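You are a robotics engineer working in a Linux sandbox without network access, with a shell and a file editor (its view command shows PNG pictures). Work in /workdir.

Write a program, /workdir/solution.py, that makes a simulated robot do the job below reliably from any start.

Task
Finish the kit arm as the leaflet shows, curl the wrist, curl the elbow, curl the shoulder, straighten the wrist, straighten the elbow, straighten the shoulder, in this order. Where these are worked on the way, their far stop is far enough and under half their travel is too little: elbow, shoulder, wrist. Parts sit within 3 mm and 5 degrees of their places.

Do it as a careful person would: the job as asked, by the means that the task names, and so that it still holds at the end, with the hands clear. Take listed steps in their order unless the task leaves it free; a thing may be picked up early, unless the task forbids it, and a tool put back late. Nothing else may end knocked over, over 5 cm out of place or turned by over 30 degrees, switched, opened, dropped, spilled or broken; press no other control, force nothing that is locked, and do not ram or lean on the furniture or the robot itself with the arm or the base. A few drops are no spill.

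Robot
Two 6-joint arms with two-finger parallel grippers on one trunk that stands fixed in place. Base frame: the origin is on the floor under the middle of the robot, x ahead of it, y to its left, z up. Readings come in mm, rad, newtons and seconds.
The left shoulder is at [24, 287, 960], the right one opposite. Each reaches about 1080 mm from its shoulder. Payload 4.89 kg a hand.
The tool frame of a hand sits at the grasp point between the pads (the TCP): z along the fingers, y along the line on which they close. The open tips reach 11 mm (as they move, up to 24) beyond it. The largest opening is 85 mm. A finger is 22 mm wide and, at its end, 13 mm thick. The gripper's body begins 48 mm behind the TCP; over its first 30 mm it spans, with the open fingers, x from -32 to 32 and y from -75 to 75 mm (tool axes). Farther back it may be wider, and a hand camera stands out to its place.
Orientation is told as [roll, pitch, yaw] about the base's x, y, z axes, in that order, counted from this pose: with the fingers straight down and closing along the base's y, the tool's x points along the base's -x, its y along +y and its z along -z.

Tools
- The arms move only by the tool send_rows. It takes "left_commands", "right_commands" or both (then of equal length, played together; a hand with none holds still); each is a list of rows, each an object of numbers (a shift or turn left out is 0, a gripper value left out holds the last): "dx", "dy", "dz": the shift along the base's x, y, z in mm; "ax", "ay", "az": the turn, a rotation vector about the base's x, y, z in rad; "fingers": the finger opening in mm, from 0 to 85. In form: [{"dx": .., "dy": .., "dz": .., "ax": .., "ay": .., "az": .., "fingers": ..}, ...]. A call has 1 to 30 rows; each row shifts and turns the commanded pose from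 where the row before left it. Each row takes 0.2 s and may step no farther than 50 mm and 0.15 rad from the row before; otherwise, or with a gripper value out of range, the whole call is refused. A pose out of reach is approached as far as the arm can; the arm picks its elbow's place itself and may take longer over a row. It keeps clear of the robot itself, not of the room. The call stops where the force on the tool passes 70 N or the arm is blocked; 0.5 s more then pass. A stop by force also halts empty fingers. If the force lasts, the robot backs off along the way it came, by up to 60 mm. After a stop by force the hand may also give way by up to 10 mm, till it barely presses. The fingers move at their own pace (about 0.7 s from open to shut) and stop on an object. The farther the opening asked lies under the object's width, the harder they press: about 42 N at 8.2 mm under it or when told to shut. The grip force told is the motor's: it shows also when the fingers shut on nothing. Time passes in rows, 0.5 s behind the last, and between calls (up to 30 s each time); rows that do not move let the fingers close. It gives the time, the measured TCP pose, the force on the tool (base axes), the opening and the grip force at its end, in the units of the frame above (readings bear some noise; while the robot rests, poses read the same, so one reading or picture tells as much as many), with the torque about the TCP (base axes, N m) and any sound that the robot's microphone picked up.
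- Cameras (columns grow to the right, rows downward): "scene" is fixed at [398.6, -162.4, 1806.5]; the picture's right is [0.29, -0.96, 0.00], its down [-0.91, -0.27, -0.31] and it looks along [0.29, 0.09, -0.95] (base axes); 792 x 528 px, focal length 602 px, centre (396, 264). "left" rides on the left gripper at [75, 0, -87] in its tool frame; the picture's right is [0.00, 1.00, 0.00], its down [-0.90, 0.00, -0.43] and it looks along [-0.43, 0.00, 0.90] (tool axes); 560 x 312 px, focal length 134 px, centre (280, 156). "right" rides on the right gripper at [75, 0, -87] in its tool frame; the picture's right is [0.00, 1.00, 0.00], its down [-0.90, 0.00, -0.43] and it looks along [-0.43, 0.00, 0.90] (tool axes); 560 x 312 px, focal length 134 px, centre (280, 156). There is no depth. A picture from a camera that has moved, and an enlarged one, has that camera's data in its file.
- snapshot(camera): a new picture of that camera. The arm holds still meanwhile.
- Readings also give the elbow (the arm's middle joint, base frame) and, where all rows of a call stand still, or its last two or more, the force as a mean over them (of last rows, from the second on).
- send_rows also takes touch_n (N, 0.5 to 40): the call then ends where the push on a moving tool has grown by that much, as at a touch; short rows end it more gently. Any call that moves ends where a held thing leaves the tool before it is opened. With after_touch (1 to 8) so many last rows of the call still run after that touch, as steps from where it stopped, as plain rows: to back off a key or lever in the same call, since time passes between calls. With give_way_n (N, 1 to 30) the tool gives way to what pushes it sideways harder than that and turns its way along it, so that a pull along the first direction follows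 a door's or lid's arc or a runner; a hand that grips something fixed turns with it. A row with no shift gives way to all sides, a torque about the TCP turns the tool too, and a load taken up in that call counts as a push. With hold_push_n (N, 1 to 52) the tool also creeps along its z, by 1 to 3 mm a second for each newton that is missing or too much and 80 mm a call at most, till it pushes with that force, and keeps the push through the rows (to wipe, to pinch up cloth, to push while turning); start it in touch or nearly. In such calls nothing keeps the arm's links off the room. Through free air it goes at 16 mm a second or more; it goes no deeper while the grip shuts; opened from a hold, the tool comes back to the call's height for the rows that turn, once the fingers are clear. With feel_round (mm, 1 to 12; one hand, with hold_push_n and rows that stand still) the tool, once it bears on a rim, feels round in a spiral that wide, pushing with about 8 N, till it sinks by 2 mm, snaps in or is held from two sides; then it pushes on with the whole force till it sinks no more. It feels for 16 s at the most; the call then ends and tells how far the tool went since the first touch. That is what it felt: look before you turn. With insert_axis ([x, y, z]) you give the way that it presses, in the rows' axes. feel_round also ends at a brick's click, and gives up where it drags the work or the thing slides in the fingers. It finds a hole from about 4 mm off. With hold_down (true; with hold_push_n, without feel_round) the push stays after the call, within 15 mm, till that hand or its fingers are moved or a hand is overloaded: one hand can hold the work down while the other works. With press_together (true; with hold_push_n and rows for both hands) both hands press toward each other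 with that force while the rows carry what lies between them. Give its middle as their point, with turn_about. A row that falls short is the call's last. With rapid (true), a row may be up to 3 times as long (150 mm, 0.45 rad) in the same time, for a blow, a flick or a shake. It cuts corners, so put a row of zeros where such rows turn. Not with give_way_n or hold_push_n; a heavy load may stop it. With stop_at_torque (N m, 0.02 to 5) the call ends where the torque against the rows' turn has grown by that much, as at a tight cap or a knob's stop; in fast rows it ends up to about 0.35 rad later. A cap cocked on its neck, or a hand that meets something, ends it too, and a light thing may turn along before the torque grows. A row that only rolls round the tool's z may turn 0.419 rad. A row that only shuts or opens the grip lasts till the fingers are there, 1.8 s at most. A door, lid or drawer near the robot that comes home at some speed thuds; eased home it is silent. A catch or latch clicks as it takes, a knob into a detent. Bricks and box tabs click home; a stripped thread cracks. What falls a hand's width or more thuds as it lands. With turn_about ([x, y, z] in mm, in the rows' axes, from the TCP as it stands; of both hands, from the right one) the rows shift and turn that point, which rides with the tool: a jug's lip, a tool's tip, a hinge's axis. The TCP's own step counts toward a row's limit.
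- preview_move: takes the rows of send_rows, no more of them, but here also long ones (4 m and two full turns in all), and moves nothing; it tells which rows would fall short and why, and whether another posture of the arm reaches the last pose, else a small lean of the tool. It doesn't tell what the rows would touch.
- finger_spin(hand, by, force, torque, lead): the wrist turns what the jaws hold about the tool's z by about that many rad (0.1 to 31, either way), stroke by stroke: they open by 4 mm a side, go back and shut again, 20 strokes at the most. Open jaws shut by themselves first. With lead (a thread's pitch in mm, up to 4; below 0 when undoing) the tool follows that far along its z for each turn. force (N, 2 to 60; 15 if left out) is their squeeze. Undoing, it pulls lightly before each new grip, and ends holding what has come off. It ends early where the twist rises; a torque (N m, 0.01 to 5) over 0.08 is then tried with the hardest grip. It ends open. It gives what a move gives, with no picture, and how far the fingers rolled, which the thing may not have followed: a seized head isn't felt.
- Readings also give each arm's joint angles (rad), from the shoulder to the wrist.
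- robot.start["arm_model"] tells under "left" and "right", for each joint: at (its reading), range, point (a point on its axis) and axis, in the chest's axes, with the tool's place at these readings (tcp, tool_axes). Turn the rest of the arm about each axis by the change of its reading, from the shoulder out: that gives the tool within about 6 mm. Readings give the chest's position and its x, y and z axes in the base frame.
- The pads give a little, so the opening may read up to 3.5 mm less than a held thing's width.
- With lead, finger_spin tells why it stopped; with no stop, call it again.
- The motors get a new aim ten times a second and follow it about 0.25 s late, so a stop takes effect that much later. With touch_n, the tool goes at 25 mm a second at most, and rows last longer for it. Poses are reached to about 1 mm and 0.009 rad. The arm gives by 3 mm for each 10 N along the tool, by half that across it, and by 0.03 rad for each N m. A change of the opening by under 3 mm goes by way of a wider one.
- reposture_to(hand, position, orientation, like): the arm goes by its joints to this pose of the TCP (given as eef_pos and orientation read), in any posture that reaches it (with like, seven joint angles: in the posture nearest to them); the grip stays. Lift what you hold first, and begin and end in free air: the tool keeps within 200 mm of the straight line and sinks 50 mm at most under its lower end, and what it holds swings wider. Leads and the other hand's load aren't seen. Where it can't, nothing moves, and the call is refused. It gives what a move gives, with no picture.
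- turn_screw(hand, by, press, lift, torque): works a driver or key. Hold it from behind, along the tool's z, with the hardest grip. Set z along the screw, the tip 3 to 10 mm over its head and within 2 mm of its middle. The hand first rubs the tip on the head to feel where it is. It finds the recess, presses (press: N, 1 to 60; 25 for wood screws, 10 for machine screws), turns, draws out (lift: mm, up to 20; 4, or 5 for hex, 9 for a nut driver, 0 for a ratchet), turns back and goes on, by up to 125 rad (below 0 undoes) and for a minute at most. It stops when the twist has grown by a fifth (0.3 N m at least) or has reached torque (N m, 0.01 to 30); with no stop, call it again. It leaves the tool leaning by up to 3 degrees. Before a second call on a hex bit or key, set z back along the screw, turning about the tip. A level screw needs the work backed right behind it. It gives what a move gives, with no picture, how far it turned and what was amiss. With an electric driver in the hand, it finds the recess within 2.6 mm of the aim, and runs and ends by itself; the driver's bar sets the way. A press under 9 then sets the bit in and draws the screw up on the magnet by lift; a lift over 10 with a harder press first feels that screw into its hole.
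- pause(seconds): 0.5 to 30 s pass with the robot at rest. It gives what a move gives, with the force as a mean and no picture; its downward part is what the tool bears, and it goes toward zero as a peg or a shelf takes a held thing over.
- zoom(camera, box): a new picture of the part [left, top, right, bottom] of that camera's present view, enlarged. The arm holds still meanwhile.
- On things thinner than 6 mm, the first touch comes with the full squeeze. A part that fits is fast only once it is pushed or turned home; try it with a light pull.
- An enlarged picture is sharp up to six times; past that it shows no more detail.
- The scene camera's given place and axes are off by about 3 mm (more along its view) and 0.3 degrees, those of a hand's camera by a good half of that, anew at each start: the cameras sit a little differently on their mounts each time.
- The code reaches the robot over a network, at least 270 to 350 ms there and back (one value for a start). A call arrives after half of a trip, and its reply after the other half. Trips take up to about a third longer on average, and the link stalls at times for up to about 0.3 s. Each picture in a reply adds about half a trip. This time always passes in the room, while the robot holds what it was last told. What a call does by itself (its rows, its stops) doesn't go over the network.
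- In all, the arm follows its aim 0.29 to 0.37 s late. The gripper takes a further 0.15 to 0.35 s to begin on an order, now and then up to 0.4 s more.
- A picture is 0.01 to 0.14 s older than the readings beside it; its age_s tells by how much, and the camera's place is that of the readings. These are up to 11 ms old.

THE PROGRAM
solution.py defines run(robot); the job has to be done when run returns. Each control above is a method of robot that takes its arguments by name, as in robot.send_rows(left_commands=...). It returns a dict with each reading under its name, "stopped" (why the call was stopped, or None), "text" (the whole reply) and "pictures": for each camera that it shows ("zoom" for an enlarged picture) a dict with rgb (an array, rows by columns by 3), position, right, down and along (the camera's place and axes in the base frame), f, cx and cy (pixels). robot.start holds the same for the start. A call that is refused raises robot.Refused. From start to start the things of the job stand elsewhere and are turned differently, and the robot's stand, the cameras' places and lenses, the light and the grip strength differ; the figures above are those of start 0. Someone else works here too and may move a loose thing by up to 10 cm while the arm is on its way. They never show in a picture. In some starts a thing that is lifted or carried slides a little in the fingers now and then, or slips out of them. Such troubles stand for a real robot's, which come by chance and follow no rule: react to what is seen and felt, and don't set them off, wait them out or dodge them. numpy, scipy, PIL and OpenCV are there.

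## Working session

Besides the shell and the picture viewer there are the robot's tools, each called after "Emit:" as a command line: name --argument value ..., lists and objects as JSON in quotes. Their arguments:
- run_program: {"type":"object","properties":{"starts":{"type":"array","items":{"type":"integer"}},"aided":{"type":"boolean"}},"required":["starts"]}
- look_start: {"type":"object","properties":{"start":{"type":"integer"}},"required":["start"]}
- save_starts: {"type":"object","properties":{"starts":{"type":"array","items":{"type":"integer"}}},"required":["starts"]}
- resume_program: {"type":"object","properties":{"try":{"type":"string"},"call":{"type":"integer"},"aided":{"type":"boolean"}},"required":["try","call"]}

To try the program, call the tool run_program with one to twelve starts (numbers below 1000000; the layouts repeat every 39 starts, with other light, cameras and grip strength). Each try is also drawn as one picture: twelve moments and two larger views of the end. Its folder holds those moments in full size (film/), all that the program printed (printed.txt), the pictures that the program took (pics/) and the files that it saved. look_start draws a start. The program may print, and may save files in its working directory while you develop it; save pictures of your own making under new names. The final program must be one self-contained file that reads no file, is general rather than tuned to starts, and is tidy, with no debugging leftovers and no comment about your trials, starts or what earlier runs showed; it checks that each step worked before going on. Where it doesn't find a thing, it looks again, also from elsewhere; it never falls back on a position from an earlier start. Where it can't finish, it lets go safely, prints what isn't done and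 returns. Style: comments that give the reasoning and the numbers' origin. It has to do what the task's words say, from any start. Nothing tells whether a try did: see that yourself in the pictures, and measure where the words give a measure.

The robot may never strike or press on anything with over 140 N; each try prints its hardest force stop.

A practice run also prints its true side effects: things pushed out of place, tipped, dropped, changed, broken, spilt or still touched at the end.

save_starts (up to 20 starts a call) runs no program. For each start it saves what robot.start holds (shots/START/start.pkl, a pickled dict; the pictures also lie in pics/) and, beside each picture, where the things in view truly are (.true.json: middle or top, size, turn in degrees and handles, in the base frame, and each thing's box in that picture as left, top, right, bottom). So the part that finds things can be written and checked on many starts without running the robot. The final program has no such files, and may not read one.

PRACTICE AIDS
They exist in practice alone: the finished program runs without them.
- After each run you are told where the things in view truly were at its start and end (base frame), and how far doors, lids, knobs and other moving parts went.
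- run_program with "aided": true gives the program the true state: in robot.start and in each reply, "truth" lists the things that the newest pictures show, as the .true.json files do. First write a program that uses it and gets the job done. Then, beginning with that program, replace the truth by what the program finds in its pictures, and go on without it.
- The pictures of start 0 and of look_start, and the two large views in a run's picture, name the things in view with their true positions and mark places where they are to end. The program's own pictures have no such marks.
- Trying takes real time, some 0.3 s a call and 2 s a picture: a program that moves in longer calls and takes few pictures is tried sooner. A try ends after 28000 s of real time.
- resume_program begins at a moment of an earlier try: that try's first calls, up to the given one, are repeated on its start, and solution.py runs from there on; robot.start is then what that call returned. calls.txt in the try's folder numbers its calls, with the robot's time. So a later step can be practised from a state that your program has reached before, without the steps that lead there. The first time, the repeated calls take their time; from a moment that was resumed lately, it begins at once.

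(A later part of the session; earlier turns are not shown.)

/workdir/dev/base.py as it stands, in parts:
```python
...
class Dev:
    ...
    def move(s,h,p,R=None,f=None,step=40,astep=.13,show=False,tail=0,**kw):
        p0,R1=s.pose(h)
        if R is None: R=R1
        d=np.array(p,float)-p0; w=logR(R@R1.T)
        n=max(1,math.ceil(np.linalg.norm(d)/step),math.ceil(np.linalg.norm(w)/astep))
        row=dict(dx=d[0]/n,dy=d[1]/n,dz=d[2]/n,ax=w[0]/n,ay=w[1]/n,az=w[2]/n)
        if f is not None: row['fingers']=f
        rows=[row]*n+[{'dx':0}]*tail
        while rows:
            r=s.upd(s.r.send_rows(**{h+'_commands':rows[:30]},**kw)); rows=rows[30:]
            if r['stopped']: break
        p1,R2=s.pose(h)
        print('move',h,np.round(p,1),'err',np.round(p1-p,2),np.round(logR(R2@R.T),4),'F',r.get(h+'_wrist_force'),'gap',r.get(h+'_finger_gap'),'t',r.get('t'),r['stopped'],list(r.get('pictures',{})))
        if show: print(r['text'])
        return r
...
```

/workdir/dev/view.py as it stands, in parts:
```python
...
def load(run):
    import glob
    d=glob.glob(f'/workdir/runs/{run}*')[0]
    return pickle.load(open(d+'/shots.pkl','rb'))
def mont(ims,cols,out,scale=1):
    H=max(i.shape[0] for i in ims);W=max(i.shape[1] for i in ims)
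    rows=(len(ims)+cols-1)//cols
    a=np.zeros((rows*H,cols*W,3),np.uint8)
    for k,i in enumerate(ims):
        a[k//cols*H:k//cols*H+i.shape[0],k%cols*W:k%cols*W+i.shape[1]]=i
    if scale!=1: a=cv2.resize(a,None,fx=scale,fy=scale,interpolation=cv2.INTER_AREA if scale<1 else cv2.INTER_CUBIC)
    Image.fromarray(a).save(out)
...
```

```bash
cd /workdir; cat dev/geo.py; cat dev/g1.py; cat dev/g3.py; cat dev/view.py
```

```text
"""offline geometry fitter (development only)"""
import numpy as np, cv2
from scipy.spatial import ConvexHull
from base import *
from view import *
class Model:
    def __init__(s): s.V=[]; s.E=[]; s.planes=[]
    def solid(s,pts,w=1.,crease=35,fast=False):
        pts=np.array(pts,float); o=len(s.V); s.V+=list(pts)
        if Model.FAST: return
        h=ConvexHull(pts); s.planes.append(np.unique(np.round(h.equations,5),axis=0))
        if w==0: return
        for a in range(len(h.simplices)):
            for k in range(3):
                b=h.neighbors[a,k]
                if b<a: continue
                n1,n2=h.equations[a,:3],h.equations[b,:3]
                if n1@n2>.99999: continue
                i,j=np.delete(h.simplices[a],k)
                s.E.append((o+i,o+j,n1,n2,n1@n2<np.cos(crease*D),w))
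    def mark(s,pts,n,w=1.,closed=True):
        o=len(s.V); s.V+=list(np.array(pts,float)); n=np.array(n,float)
        for k in range(len(pts)-(0 if closed else 1)): s.E.append((o+k,o+(k+1)%len(pts),n,n,True,w))
    FAST=False
    def samples(s,step):
        V=np.array(s.V); out=[]
        for i,j,n1,n2,c,w in s.E:
            L=np.linalg.norm(V[i]-V[j]); n=max(1,int(L/step))
            for t in (np.arange(n)+.5)/n: out.append((i,j,t,*n1,*n2,c,w*min(1,L/step)))
        a=np.array(out); return a[:,0].astype(int),a[:,1].astype(int),a[:,2:3],a[:,3:6],a[:,6:9],a[:,9]>0,a[:,10]
def rect(x,y,lx,ly,z): return [(x-lx/2,y-ly/2,z),(x+lx/2,y-ly/2,z),(x+lx/2,y+ly/2,z),(x-lx/2,y+ly/2,z)]
def box(x,y,lx,ly,z0,z1): return rect(x,y,lx,ly,z0)+rect(x,y,lx,ly,z1)
def ring(x,y,r,z,n=24): return [(x+r*np.cos(a),y+r*np.sin(a),z) for a in np.arange(n)*2*np.pi/n]
def cyl(x,y,r,z0,z1,n=24): return ring(x,y,r,z0,n)+ring(x,y,r,z1,n)
def hidden(planes,c,P,eps=.15):
    hid=np.zeros(len(P),bool)
    for q in planes:
        a=P@q[:,:3].T+q[:,3]+eps; b=(c-P)@q[:,:3].T
        with np.errstate(all='ignore'): t=-a/b
        t0=np.where(b<0,t,0).max(1).clip(0); t1=np.where(b>0,t,1).min(1).clip(None,1)
        hid|=(t0<t1)&~((np.abs(b)<1e-12)&(a>0)).any(1)
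    return hid
def cam(p,he):
    R=np.array([p['right'],p['down'],p['along']]); u,_,vt=np.linalg.svd(R); R=u@vt
    return p['position']+R.T@he[:3], Rv(he[3:]*1e-3).T@R
def proj(p,c,R,P):
    q=(P-c)@R.T; return q[:,:2]/q[:,2:]*p['f']+[p['cx'],p['cy']], q[:,2]
def tip(g): return 11+np.sqrt(57.49**2-(g/2-5.7)**2)-44
def finger_planes(p):
    if 'tool' not in p or p['cam']=='scene': return []
    t,R=p['tool']; g=p['gap']; m=Model()
    for s in (-1,1):
        m.solid(np.array(box(0,s*(g/2+7),24,16,tip(g)-45,tip(g)+1))@R.T+t,0)
        m.solid(np.array(box(0,s*(g/2+15),42,36,tip(g)-50,tip(g)-32)+box(0,s*35,42,70,-90,-89))@R.T+t,0)
    m.solid(np.array(box(0,0,66,90,-140,-46))@R.T+t,0)
    return m.planes
def prep(p):
    if 'img' not in p: p['img']=cv2.GaussianBlur((p['rgb'].astype(np.float32)/255)**.8*255,(0,0),.7)
    return p['img']
def match(p,uv,nrm,rng):
    img=prep(p); k=np.arange(-np.ceil(rng)-2,np.ceil(rng)+2.1,.5); tan=np.stack([-nrm[:,1],nrm[:,0]],1)
    prof=0
    for o in (-1.5,0,1.5):
        m=(uv[:,None]+k[None,:,None]*nrm[:,None]+o*tan[:,None]-.5).astype(np.float32)
        prof=prof+cv2.remap(img,m[...,0],m[...,1],cv2.INTER_CUBIC,borderMode=cv2.BORDER_REPLICATE)/3
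    g=np.linalg.norm(prof[:,2:]-prof[:,:-2],axis=2); k=k[1:-1]
    pk=(g[:,1:-1]>=g[:,2:])&(g[:,1:-1]>g[:,:-2])
    sc=np.where(pk,g[:,1:-1]*np.exp(-.5*(k[1:-1]/rng*1.3)**2),0); b=sc.argmax(1)+1; r=np.arange(len(b))
    a,c,e=g[r,b-1],g[r,b],g[r,b+1]
    d=k[b]+.5*.5*(a-e)/np.minimum(a-2*c+e,-1e-6)
    return d,np.where(sc.max(1)>0,c,0)
def fit(build,G,sig,views,ranges,step=1.5,out=None,cols=3,scale=1,extra=(),verbose=True):
    """G dict of params incl. X,Y,Z,A (pose) and he_<cam>0..5; sig: prior sigma of free ones"""
    G=dict(G); G0=dict(G); names=list(sig)
    def pose(g): return Rz(g['A']*D)@Rx(g.get('B',0)*D)@Ry(g.get('C',0)*D),np.array([g['X'],g['Y'],g['Z']])
    def he(g,p): return np.array([g.get(f"{p['cam']}{k}",0.) for k in range(6)])
    for it,rng in enumerate(ranges):
        Model.FAST=False; m=build(G); I,J,T,N1,N2,CR,W=m.samples(step); V=np.array(m.V); P=V[I]*(1-T)+V[J]*T; TT=V[J]-V[I]; TT/=np.linalg.norm(TT,axis=1)[:,None]
        Rm,t=pose(G); obs=[]
        for p in views:
            c,R=cam(p,he(G,p)); cm=(c-t)@Rm; v=cm-P; v/=np.linalg.norm(v,axis=1)[:,None]
            f1,f2=(N1*v).sum(1),(N2*v).sum(1)
            ok=np.where(CR,np.maximum(f1,f2)>.1,f1*f2<0)&~hidden(m.planes,cm,P)
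            Pw=P@Rm.T+t; ok&=~hidden(finger_planes(p)+list(extra),c,Pw)
            uv,z=proj(p,c,R,Pw); H,Wd=p['rgb'].shape[:2]
            ok&=(z>5)&(uv>5).all(1)&(uv<[Wd-5,H-5]).all(1)
            ix=np.nonzero(ok)[0]
            if len(ix)==0: obs.append(None); continue
            tt=proj(p,c,R,Pw[ix]+.01*TT[ix]@Rm.T)[0]-uv[ix]; tt/=np.linalg.norm(tt,axis=1)[:,None]; n=np.stack([tt[:,1],-tt[:,0]],1)
            s=p['f']/np.median(z[ix]); r=max(1.5,rng*s)
            d,g=match(p,uv[ix],n,r)
            obs.append((ix,uv[ix]+d[:,None]*n,n,W[ix]*g**2/(g**2+15**2),r,s))
        Model.FAST=True
        def res(g):
            V=np.array(build(g).V); Rm,t=pose(g); Pw=(V[I]*(1-T)+V[J]*T)@Rm.T+t
            return np.concatenate([((proj(p,*cam(p,he(g,p)),Pw[o[0]])[0]-o[1])*o[2]).sum(1) for p,o in zip(views,obs) if o])
        r0=res(G); Jm=np.stack([(res({**G,n:G[n]+.01})-r0)/.01 for n in names],1)
        w0=np.concatenate([o[3] for o in obs if o]); sc=np.concatenate([np.full(len(o[0]),max(.5,o[4]/4)) for o in obs if o])
        pr=np.array([1/sig[n]**2 for n in names]); x0=np.array([G[n]-G0[n] for n in names]); dx=np.zeros(len(names))
        for _ in range(6):
            r=r0+Jm@dx; w=w0/(1+(r/sc)**2)/sc**2/4
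            Hs=Jm.T@(Jm*w[:,None])+np.diag(pr); dx=-np.linalg.solve(Hs,Jm.T@(w*r0)+pr*x0)
        for n,d in zip(names,dx): G[n]+=d
        Model.FAST=False
    sd=np.sqrt(np.diag(np.linalg.inv(Hs)))
    if verbose:
        print(' '.join(f'{n}={G[n]:.2f}({s:.2f})' for n,s in zip(names,sd)))
        print('median res px',np.median(np.abs(r[w0>.5])),'n',len(r))
    if out:
        ims=[];k=0
        for p,o in zip(views,obs):
            if not o: continue
            im=cv2.resize((255*(p['rgb']/255.)**.7).astype(np.uint8),None,fx=scale,fy=scale,interpolation=cv2.INTER_CUBIC)
            rr=r[k:k+len(o[0])]; k+=len(o[0]); pp=o[1]+rr[:,None]*o[2]
            for q,e,w in zip(pp,rr,o[3]): 
                x,y=(q*scale).astype(int); im[y:y+2,x:x+2]=(0,255,0) if abs(e)<.7 and w>.1 else (255,0,0) if w>.1 else (0,0,255)
            ims.append(im)
        mont(ims,cols,out)
    return G
from geo import *
def kit(g):
    m=Model()
    m.solid(box(g['px'],g['py'],g['plx'],g['ply'],0,g['pz']))
    m.solid(box(g['bx'],g['by'],g['blx'],g['bly'],g['pz'],g['bz']))
    m.mark(rect(g['bx'],g['yy'],g['ylx'],g['yly'],g['bz']+g['yz']),[0,0,1])
    for s in (-1,1): m.solid(box(g['sx']+s*g['sd'],g['sy'],g['slx'],g['sly'],g['bz'],g['sz']))
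    for s in (-1,1):
        m.solid(box(g['tx']+s*(g['tlx']-g['tw'])/2,g['ty'],g['tw'],g['tly'],g['pz'],g['tz']),.5)
        m.solid(box(g['tx'],g['ty']+s*(g['tly']-g['tw'])/2,g['tlx'],g['tw'],g['pz'],g['tz']),.5)
    m.solid(cyl(g['cx'],g['cy'],g['r1'],g['pz'],g['z1'],48))
    m.solid(cyl(g['cx'],g['cy'],g['r2'],g['z1'],g['z2'],48))
    m.solid(box(0,0,50,34,g['z2'],280),0)
    return m
if __name__=='__main__':
    S=load('004'); S6=load('006')
    views=[p for p in S if p['f']>200]+S6[:3]
    G=dict(X=658,Y=0,Z=742,A=0,px=0,py=46,plx=158,ply=228,pz=4,bx=-34.5,by=105,blx=54,bly=72,bz=6,yy=138.5,ylx=24,yly=3,yz=0.1,sx=-34.5,sd=18,sy=105,slx=4.3,sly=43.5,sz=15,tx=41,ty=105,tlx=44,tly=76,tw=3,tz=13,cx=0,cy=0,r1=49,z1=7,r2=43,z2=52)
    for k in range(6): G[f'left{k}']=0
    G=fit(kit,G,{**{f'left{k}':3 for k in range(6)},'X':3,'Y':3,'A':1,'Z':2},views,[4,3,2,1.5])
    sig={k:2 for k in G if k not in('cx','cy','A')}; sig['z2']=5; sig['Z']=.001; G['Z']=742
    G=fit(kit,G,sig,views,[3,2,2,1.5,1,1,.7,.5,.5],out='/tmp/v.png',cols=4)
    pickle.dump(G,open('/tmp/kitG.pkl','wb'))
from geo import *
def rbox(lx,ly,z0,z1,c,x=0,y=0):
    return box(x,y,lx,ly-2*c,z0+c,z1-c)+box(x,y,lx-2*c,ly,z0+c,z1-c)+box(x,y,lx-2*c,ly-2*c,z0,z1)
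def battery(g):
    m=Model(); c=g['c']; e=g['e']
    m.solid(rbox(g['lx'],g['ly'],0,g['h'],c)+box(0,0,g['lx']-2*e,g['ly']-2*e,c,g['h']-c)+box(0,0,g['lx']-2*c,g['ly']-2*e,e,g['h']-e)+box(0,0,g['lx']-2*e,g['ly']-2*c,e,g['h']-e),crease=100)
    for s in (-1,1): m.mark(rect(s*g['sx'],0,g['slx'],g['sly'],g['sz']),[0,0,1])
    return m
def board(g):
    m=Model()
    m.solid(box(0,0,g['lx'],g['ly'],g['z0'],g['z1']))
    m.mark(rect(g['yx'],0,g['ylx'],g['yly'],g['z1']+g['yz']),[0,0,1])
    for s in (-1,1):
        m.solid(box(g['sx'],s*g['sd'],g['slx'],g['sly'],g['z1'],g['sz']))
        m.solid(cyl(g['cx'],s*g['cy'],g['cr'],g['z1'],g['cz']))
    return m
def receiver(g):
    m=Model()
    m.solid(box(0,0,g['lx'],g['ly'],g['z0'],g['z1']))
    m.solid(box(0,0,g['clx'],g['cly'],g['z1'],g['cz']))
    for s in (-1,1): m.solid(box(s*g['kx'],0,g['klx'],g['kly'],g['z1'],g['kz']))
    return m
def servo(g):
    m=Model()
    m.solid(box(0,0,g['lx'],g['ly'],0,g['h']))
    m.solid(cyl(0,0,g['r'],g['h'],g['rz']))
    for s in (-1,1): m.mark([(x*g['mx'],s*(g['ly']/2+.1),z) for x,z in [(-1,g['m0']),(1,g['m0']),(1,g['m1']),(-1,g['m1'])]],[0,s,0])
    return m
def claw(g):
    m=Model()
    m.solid(box(0,0,g['blx'],g['bly'],0,g['z0']))
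    m.solid(box(0,0,g['lx'],g['ly'],g['z0'],g['z1']))
    for s in (-1,1):
        m.solid(rect(s*g['fx'],0,g['flx'],g['fly'],g['z1'])+rect(s*g['tx'],0,g['tlx'],g['tly'],g['h']))
        m.solid(box(s*g['px'],0,1,g['ply'],g['p0'],g['p1']))
    return m
def cup(g):
    m=Model()
    m.solid(box(0,0,g['blx'],g['bly'],g['z0'],g['z1']))
    for s in (-1,1):
        m.solid(box(s*(g['lx']-g['w'])/2,0,g['w'],g['ly'],g['z1'],g['h']))
        m.solid(box(0,s*(g['ly']-g['w'])/2,g['lx']-2*g['w'],g['w'],g['z1'],g['h']))
    return m
if __name__=='__main__':
    S=load('005'); K=pickle.load(open('/tmp/kitG2.pkl','rb')); he={f'left{k}':K[f'left{k}'] for k in range(6)}
    P=dict(X=2,Y=2,Z=2,A=2)
    def go(f,G,views,name,hes={}):
        G=fit(f,G,{**P,**hes},views,[3,2,2,1.5,1,1],step=.8)
        G=fit(f,G,{**{k:1 for k in G if k[:4] not in('left','righ')},**hes},views,[1,1,.7,.5,.5,.4,.4,.3],step=.8,out=f'/tmp/{name}.png')
        return G
    go(battery,dict(X=517,Y=83,Z=742.5,A=-150,lx=68,ly=37,h=19,c=4,e=1.2,sx=20,slx=6,sly=27,sz=19.1,**he),S[:9],'battery')
    go(board,dict(X=508,Y=194,Z=742.5,A=120,lx=60,ly=46,z0=8.5,z1=10,yx=-27.8,ylx=3.4,yly=24,yz=.1,sx=6,sd=6.3,slx=32,sly=4.5,sz=18.5,cx=-20,cy=11,cr=4,cz=19,**he),S[9:17],'board')
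    hr={f'right{k}':0 for k in range(6)}; hs={k:3 for k in hr}
    G=go(receiver,dict(X=483,Y=-47,Z=742.5,A=65,lx=36,ly=16,z0=8.5,z1=10,clx=18,cly=10,cz=15,kx=14,klx=4,kly=6,kz=11,**hr),S[17:26],'receiver',hs)
    hr={k:G[k] for k in hr}; hs={k:.5 for k in hr}
    go(servo,dict(X=619,Y=-159,Z=743,A=32,lx=23,ly=12,h=26,r=2.5,rz=32,mx=8,m0=12.5,m1=21.5,**hr),S[35:44],'servo',hs)
    go(claw,dict(X=534,Y=-43,Z=742.5,A=-27,blx=30,bly=19,z0=14,lx=34,ly=19,z1=22,fx=11.5,flx=9,fly=12,tx=9,tlx=4,tly=8,h=52,px=6.7,ply=7,p0=39,p1=51,**hr),S[26:35],'claw',hs)
    go(cup,dict(X=657.6,Y=-.2,Z=742.5,A=0,blx=22,bly=29.6,z0=252.5,z1=257,lx=18.6,ly=29.6,w=3,h=267.5,**he),load('006')[:10],'cup')
import pickle,sys,numpy as np,cv2
from PIL import Image
def load(run):
    import glob
    d=glob.glob(f'/workdir/runs/{run}*')[0]
    return pickle.load(open(d+'/shots.pkl','rb'))
def mont(ims,cols,out,scale=1):
    H=max(i.shape[0] for i in ims);W=max(i.shape[1] for i in ims)
    rows=(len(ims)+cols-1)//cols
    a=np.zeros((rows*H,cols*W,3),np.uint8)
    for k,i in enumerate(ims):
        a[k//cols*H:k//cols*H+i.shape[0],k%cols*W:k%cols*W+i.shape[1]]=i
    if scale!=1: a=cv2.resize(a,None,fx=scale,fy=scale,interpolation=cv2.INTER_AREA if scale<1 else cv2.INTER_CUBIC)
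    Image.fromarray(a).save(out)
if __name__=='__main__':
    S=load(sys.argv[1]); idx=eval(sys.argv[2]); cols=int(sys.argv[3]); sc=float(sys.argv[4]) if len(sys.argv)>4 else 1
    ims=[]
    for i in idx:
        im=np.ascontiguousarray(S[i]['rgb']).copy(); cv2.putText(im,f"{i} {S[i]['tag']}",(5,15),0,.5,(255,255,0),1); ims.append(im)
    mont(ims,cols,'/tmp/v.png',sc)
```

View /workdir/start0/pics/000_scene.png

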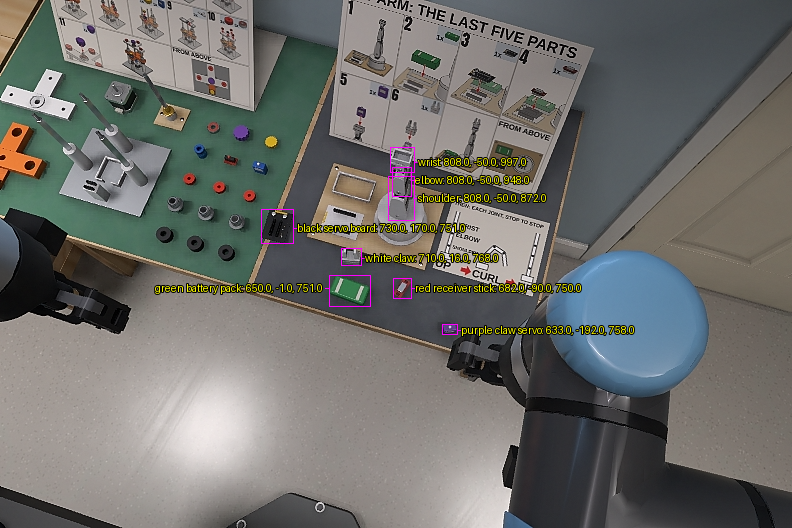

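```bash
cd /workdir/dev; python3 - <<'E'
from view import *
S=load('005'); S6=load('006'); S4=load('004')
print(len(S),len(S6),len(S4))
print([p['tag'] for p in S6])
mont([S[i]['rgb'] for i in (0,3,9,12,17,20,26,29,35,38)]+[S6[0]['rgb'],S6[4]['rgb']],3,'/tmp/v.png')
E
ls ../shots/0 ../shots/0/pics; cat ../shots/0/pics/*scene.true.json | python3 -c "
import json,sys
d=json.load(sys.stdin)
print(type(d))
for t in (d if isinstance(d,list) else d.get('things',d)): print(t)
"; cat ../runs/002_start0/calls.txt | head; ls ../runs/002_start0
```

```text
44 30 28
['cup 0 90', 'cup -90 90', 'cup 60 90', 'cup 0 60', 'cup -60 60', 'cup 50 55', 'cup 0 35', 'cup -45 30', 'cup -80 35', 'cup 0 10', 'arm 0 15', 'wide 0 15', 'arm 0 20', 'wide 0 20', 'arm -40 20', 'wide -40 20', 'arm -40 25', 'wide -40 25', 'arm -70 25', 'wide -70 25', 'arm -70 35', 'wide -70 35', 'fingers 85', 'fingers 60', 'fingers 37', 'fingers 16', 'fingers 0', 'hand', 'hand', 'hand']
../shots/0:
pics
start.pkl

../shots/0/pics:
000_left.json
000_left.png
000_left.true.json
000_right.json
000_right.png
000_right.true.json
000_scene.json
000_scene.png
000_scene.true.json
<class 'dict'>
{'name': 'green battery pack', 'centre': [650.0, -1.0, 751.0], 'size': [68.0, 37.0, 19.0], 'yaw': -94.0, 'tilt': 0, 'foot_top_z': [742.0, 761.0], 'box': [329, 275, 370, 306]}
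{'name': 'black servo board', 'centre': [730.0, 170.0, 751.0], 'size': [60.0, 46.0, 19.0], 'yaw': -177.0, 'tilt': 0, 'foot_top_z': [742.0, 761.0], 'box': [261, 209, 293, 243]}
{'name': 'red receiver stick', 'centre': [682.0, -90.0, 750.0], 'size': [36.0, 16.0, 15.0], 'yaw': 164.0, 'tilt': 0, 'foot_top_z': [742.0, 757.0], 'box': [393, 278, 411, 298]}
{'name': 'purple claw servo', 'centre': [633.0, -192.0, 758.0], 'size': [23.0, 12.0, 32.0], 'yaw': 113.0, 'tilt': 0, 'foot_top_z': [742.0, 774.0], 'box': [442, 324, 457, 334]}
{'name': 'white claw', 'centre': [710.0, 16.0, 768.0], 'size': [34.0, 19.0, 52.0], 'yaw': -79.0, 'tilt': 0, 'foot_top_z': [742.0, 794.0], 'box': [341, 248, 361, 265]}
{'name': 'wrist', 'centre': [808.0, -50.0, 997.0], 'handles': [[808.0, -50.0, 1002.0]], 'moves': 'turns', 'axis': [1.0, 0.0, 0.0], 'pivot': [808.0, -50.0, 982.0], 'now': 0.0, 'shut_open': [0.0, 50.0], 'box': [390, 147, 414, 172]}
{'name': 'elbow', 'centre': [808.0, -50.0, 948.0], 'handles': [[808.0, -50.0, 952.0]], 'moves': 'turns', 'axis': [1.0, 0.0, 0.0], 'pivot': [808.0, -50.0, 912.0], 'now': 0.0, 'shut_open': [0.0, 80.0], 'box': [392, 167, 411, 196]}
{'name': 'shoulder', 'centre': [808.0, -50.0, 872.0], 'handles': [[808.0, -50.0, 867.0]], 'moves': 'turns', 'axis': [1.0, 0.0, 0.0], 'pivot': [808.0, -50.0, 827.0], 'now': 0.0, 'shut_open': [0.0, 30.0], 'box': [388, 176, 414, 220]}
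1 0.2 s zoom
2 0.8 s zoom
3 1.3 s zoom
4 1.8 s zoom
5 2.3 s zoom
6 2.8 s zoom
7 3.3 s zoom
8 3.9 s zoom
9 4.4 s zoom
calls.txt
film
film.png
pics
printed.txt
solution.py
```

View /tmp/v.png

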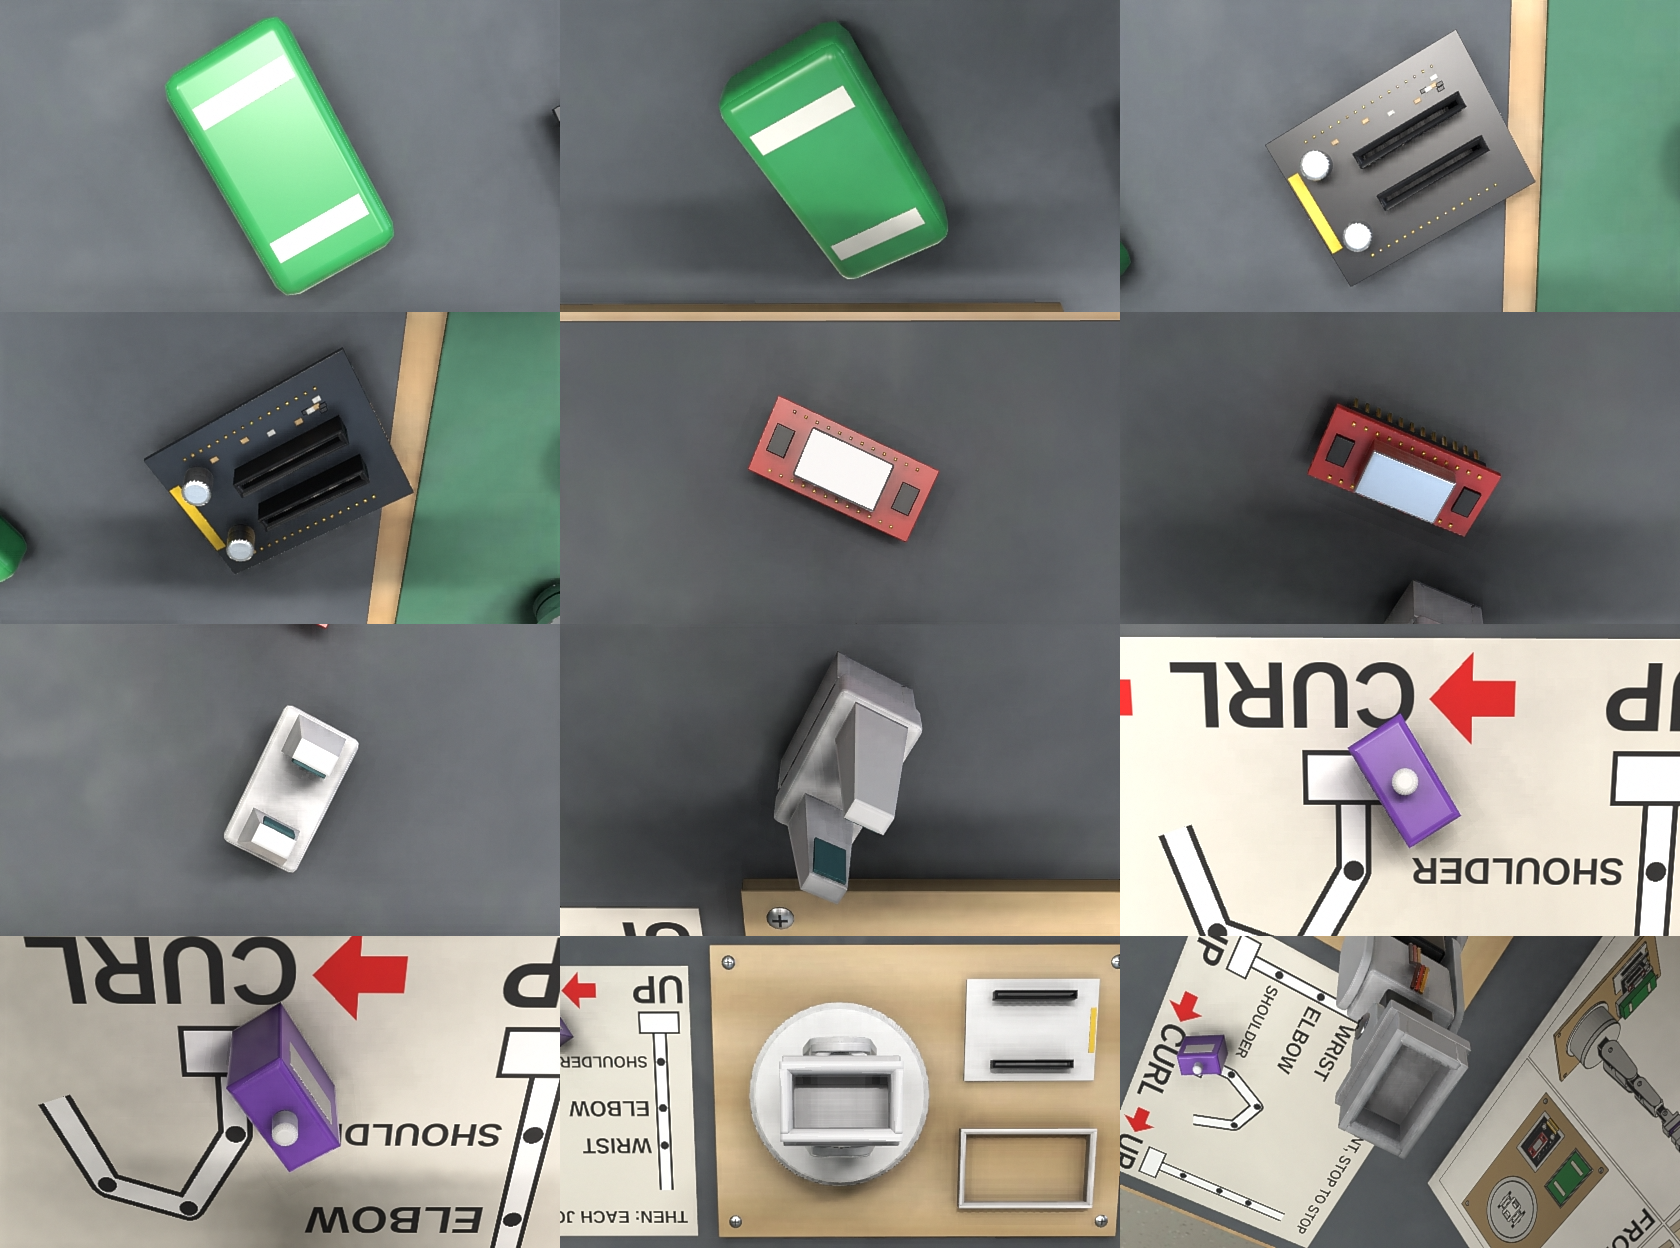

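```bash
cd /workdir/dev; python3 - <<'E'
from view import *
import json
ims=[]
for s in range(20):
    d=pickle.load(open(f'/workdir/shots/{s}/start.pkl','rb'))
    im=np.ascontiguousarray(d['pictures']['scene']['rgb']).copy(); cv2.putText(im,str(s),(5,30),0,1,(255,255,0),2); ims.append(im)
    T={t['name']:t for t in json.load(open(f'/workdir/shots/{s}/pics/000_scene.true.json'))['things']} if 0 else None
    j=json.load(open(f'/workdir/shots/{s}/pics/000_scene.true.json'))
    if s==0: print(j.keys())
    L=[v for v in j.values() if isinstance(v,list)][0]
    k=[t for t in L if 'pivot' in t]
    print(s,k[0]['pivot'][:2] if k else None,np.round(np.degrees(np.arctan2(k[0]['axis'][1],k[0]['axis'][0]))) if k else None,d['left_eef_pos'],d['right_eef_pos'],np.round(d['pictures']['scene']['position']))
mont(ims,4,'/tmp/v.png',.6)
E
```

```text
dict_keys(['time_s', 'things'])
0 [808.0, -50.0] 0.0 [439.3, 178.4, 1234.9] [497.2, -259.0, 1222.1] [ 399. -162. 1806.]
1 [571.0, -76.0] -45.0 [461.6, 107.9, 1161.8] [482.4, -284.9, 1225.1] [ 223.  117. 1810.]
2 [642.0, -6.0] -45.0 [446.1, 160.2, 1216.3] [455.1, -133.8, 1183.9] [ 482.  305. 1813.]
3 [677.0, 30.0] -45.0 [473.4, 300.4, 1221.5] [462.8, -103.8, 1182.0] [ 244.   79. 1791.]
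4 [819.0, -112.0] -45.0 [536.0, 164.6, 1184.5] [594.6, -297.2, 1163.3] [ 389.  -95. 1778.]
5 [642.0, -6.0] -45.0 [492.0, 268.6, 1188.2] [509.0, -234.5, 1218.2] [ 262.   18. 1802.]
6 [748.0, -112.0] -45.0 [529.1, 184.7, 1160.5] [572.8, -290.4, 1168.7] [ 480.   74. 1833.]
7 [748.0, -41.0] -45.0 [580.9, 238.4, 1145.5] [521.5, -204.9, 1174.9] [ 522.  146. 1833.]
8 [607.0, 30.0] -45.0 [607.9, 370.1, 1154.4] [376.2, -96.3, 1232.2] [ 178.  196. 1775.]
9 [558.0, 0.0] 0.0 [516.4, 218.7, 1208.0] [586.7, -246.2, 1170.2] [ 149.  -85. 1815.]
10 [508.0, 50.0] 0.0 [443.5, 167.8, 1226.7] [456.2, -129.9, 1196.1] [ 192.   19. 1816.]
11 [819.0, -41.0] -45.0 [453.3, 138.8, 1240.5] [508.4, -235.1, 1154.5] [ 401.   11. 1796.]
12 [658.0, 0.0] 0.0 [509.8, 232.7, 1183.1] [523.5, -200.4, 1178.7] [ 269.  -70. 1805.]
13 [748.0, -41.0] -45.0 [539.4, 151.9, 1175.7] [524.8, -196.5, 1161.0] [ 362.   79. 1800.]
14 [642.0, 65.0] -45.0 [478.0, 293.2, 1233.6] [466.9, -83.8, 1144.0] [ 343.  245. 1822.]
15 [708.0, -50.0] 0.0 [527.1, 190.2, 1172.4] [517.5, -215.5, 1185.0] [ 185.  566. 1448.]
16 [819.0, -41.0] -45.0 [512.4, 227.5, 1208.7] [499.1, -254.7, 1154.7] [ 599.  211. 1812.]
17 [708.0, -50.0] 0.0 [530.3, 182.3, 1196.3] [610.2, -302.7, 1144.5] [ 402.   14. 1818.]
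18 [607.0, -41.0] -45.0 [453.5, 137.9, 1226.0] [443.4, -168.5, 1234.5] [ 263.   91. 1803.]
19 [558.0, 0.0] 0.0 [510.9, 230.4, 1224.7] [562.6, -269.3, 1164.3] [ 156.   25. 1804.]
```

View /tmp/v.png

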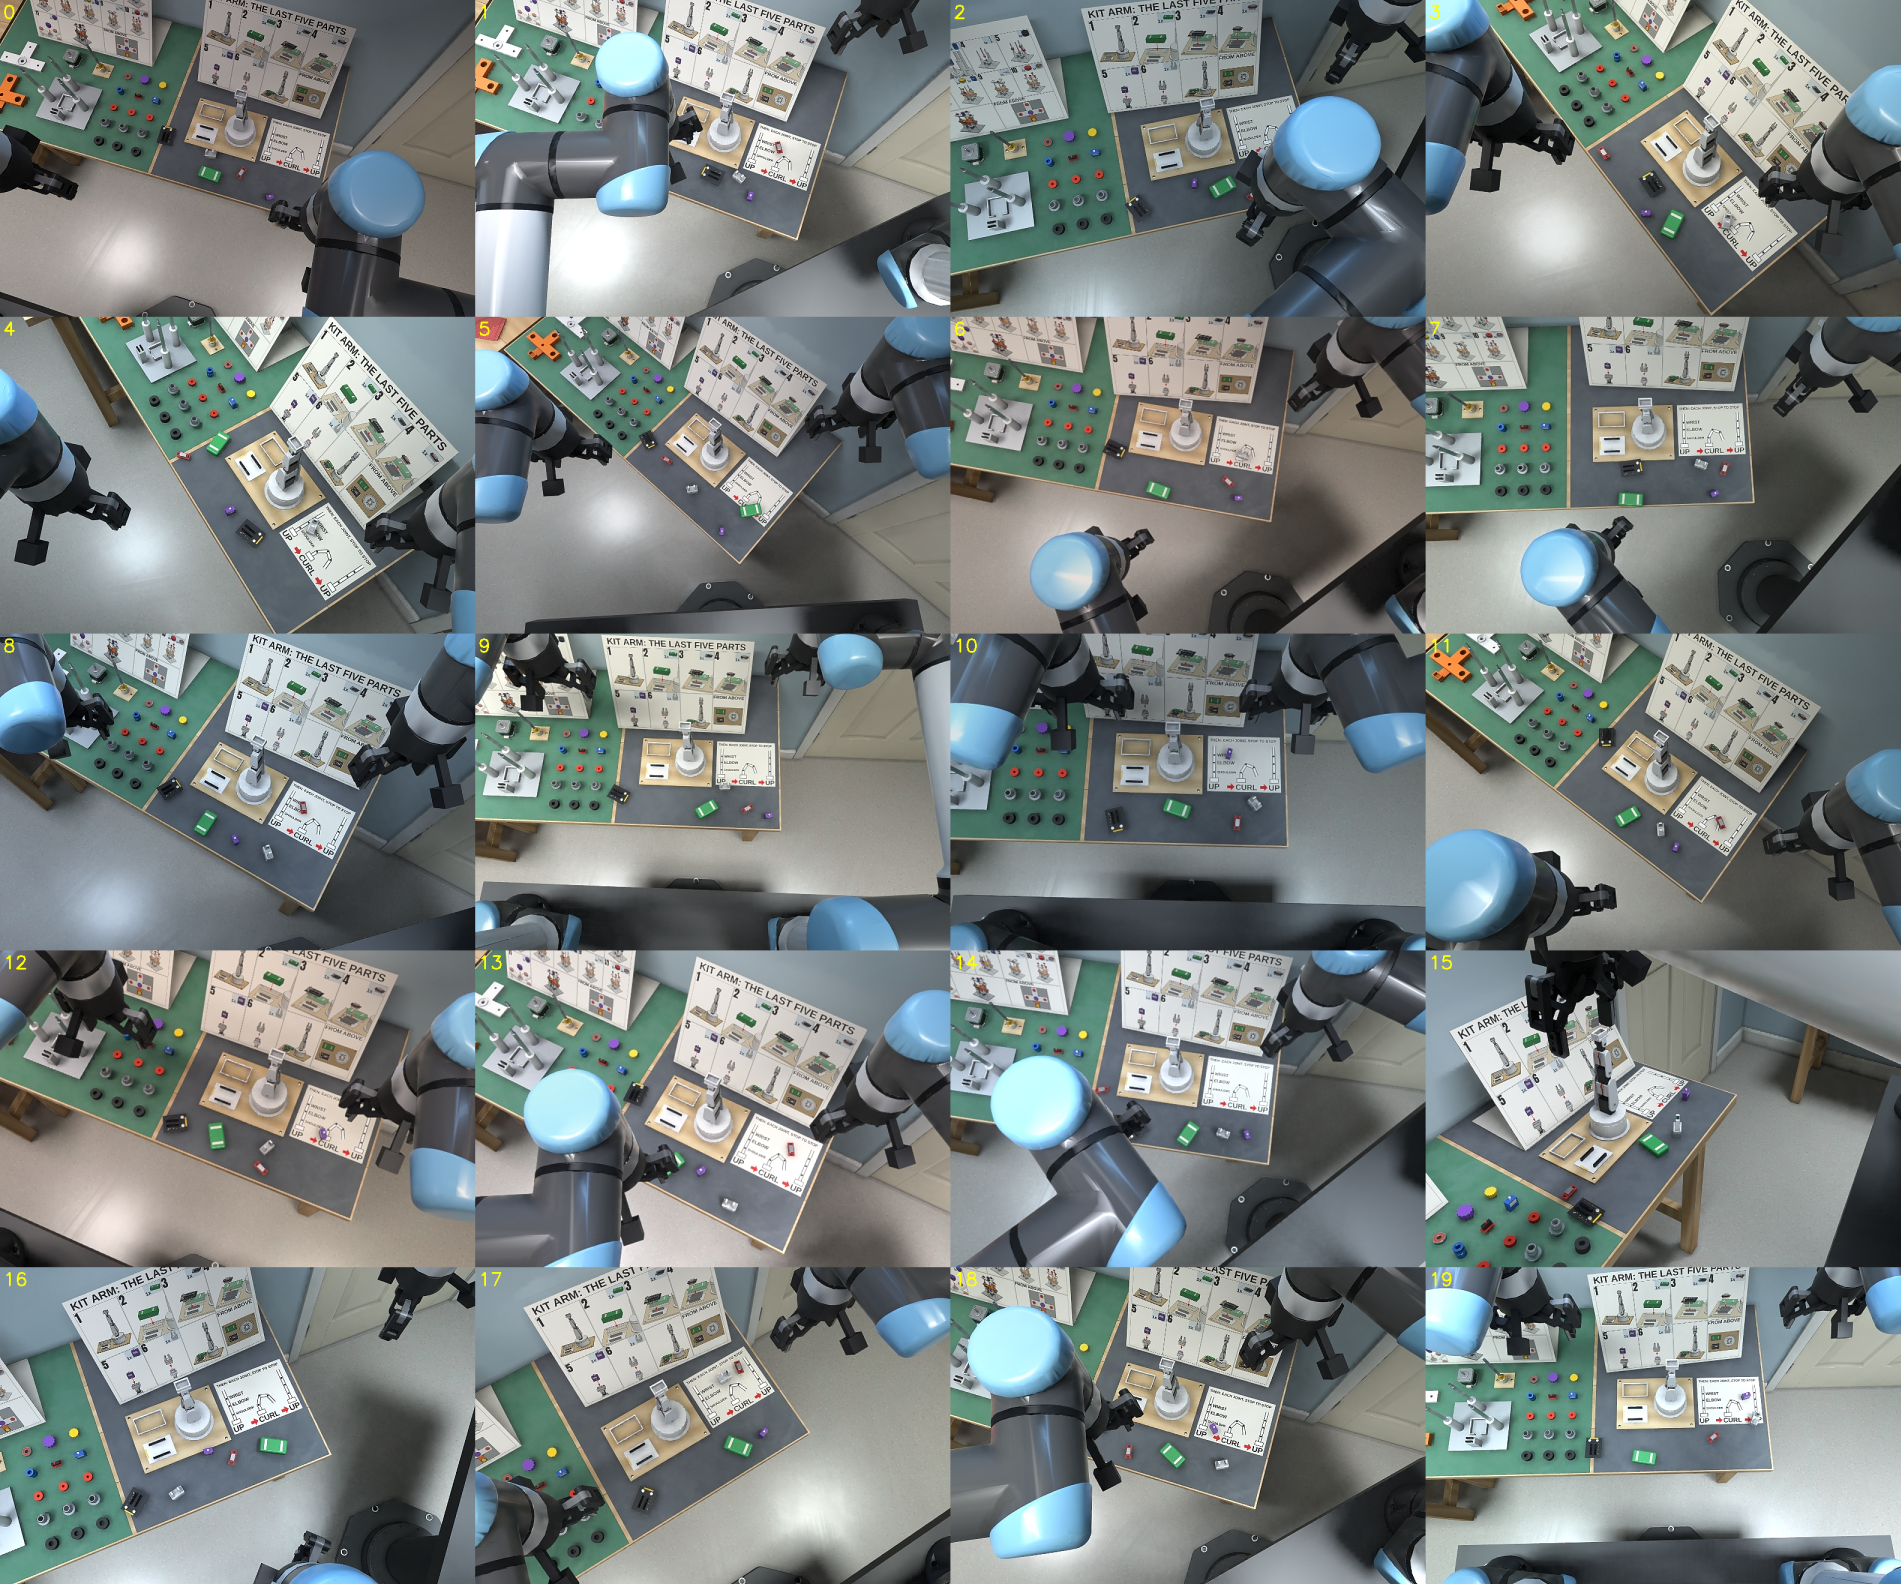

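```bash
cd /workdir/dev; python3 view.py 006 "[6,7,9,10,12,14,16,18,20,22,24,26,27,28,29]" 3 1
```

```text
(no output)
```

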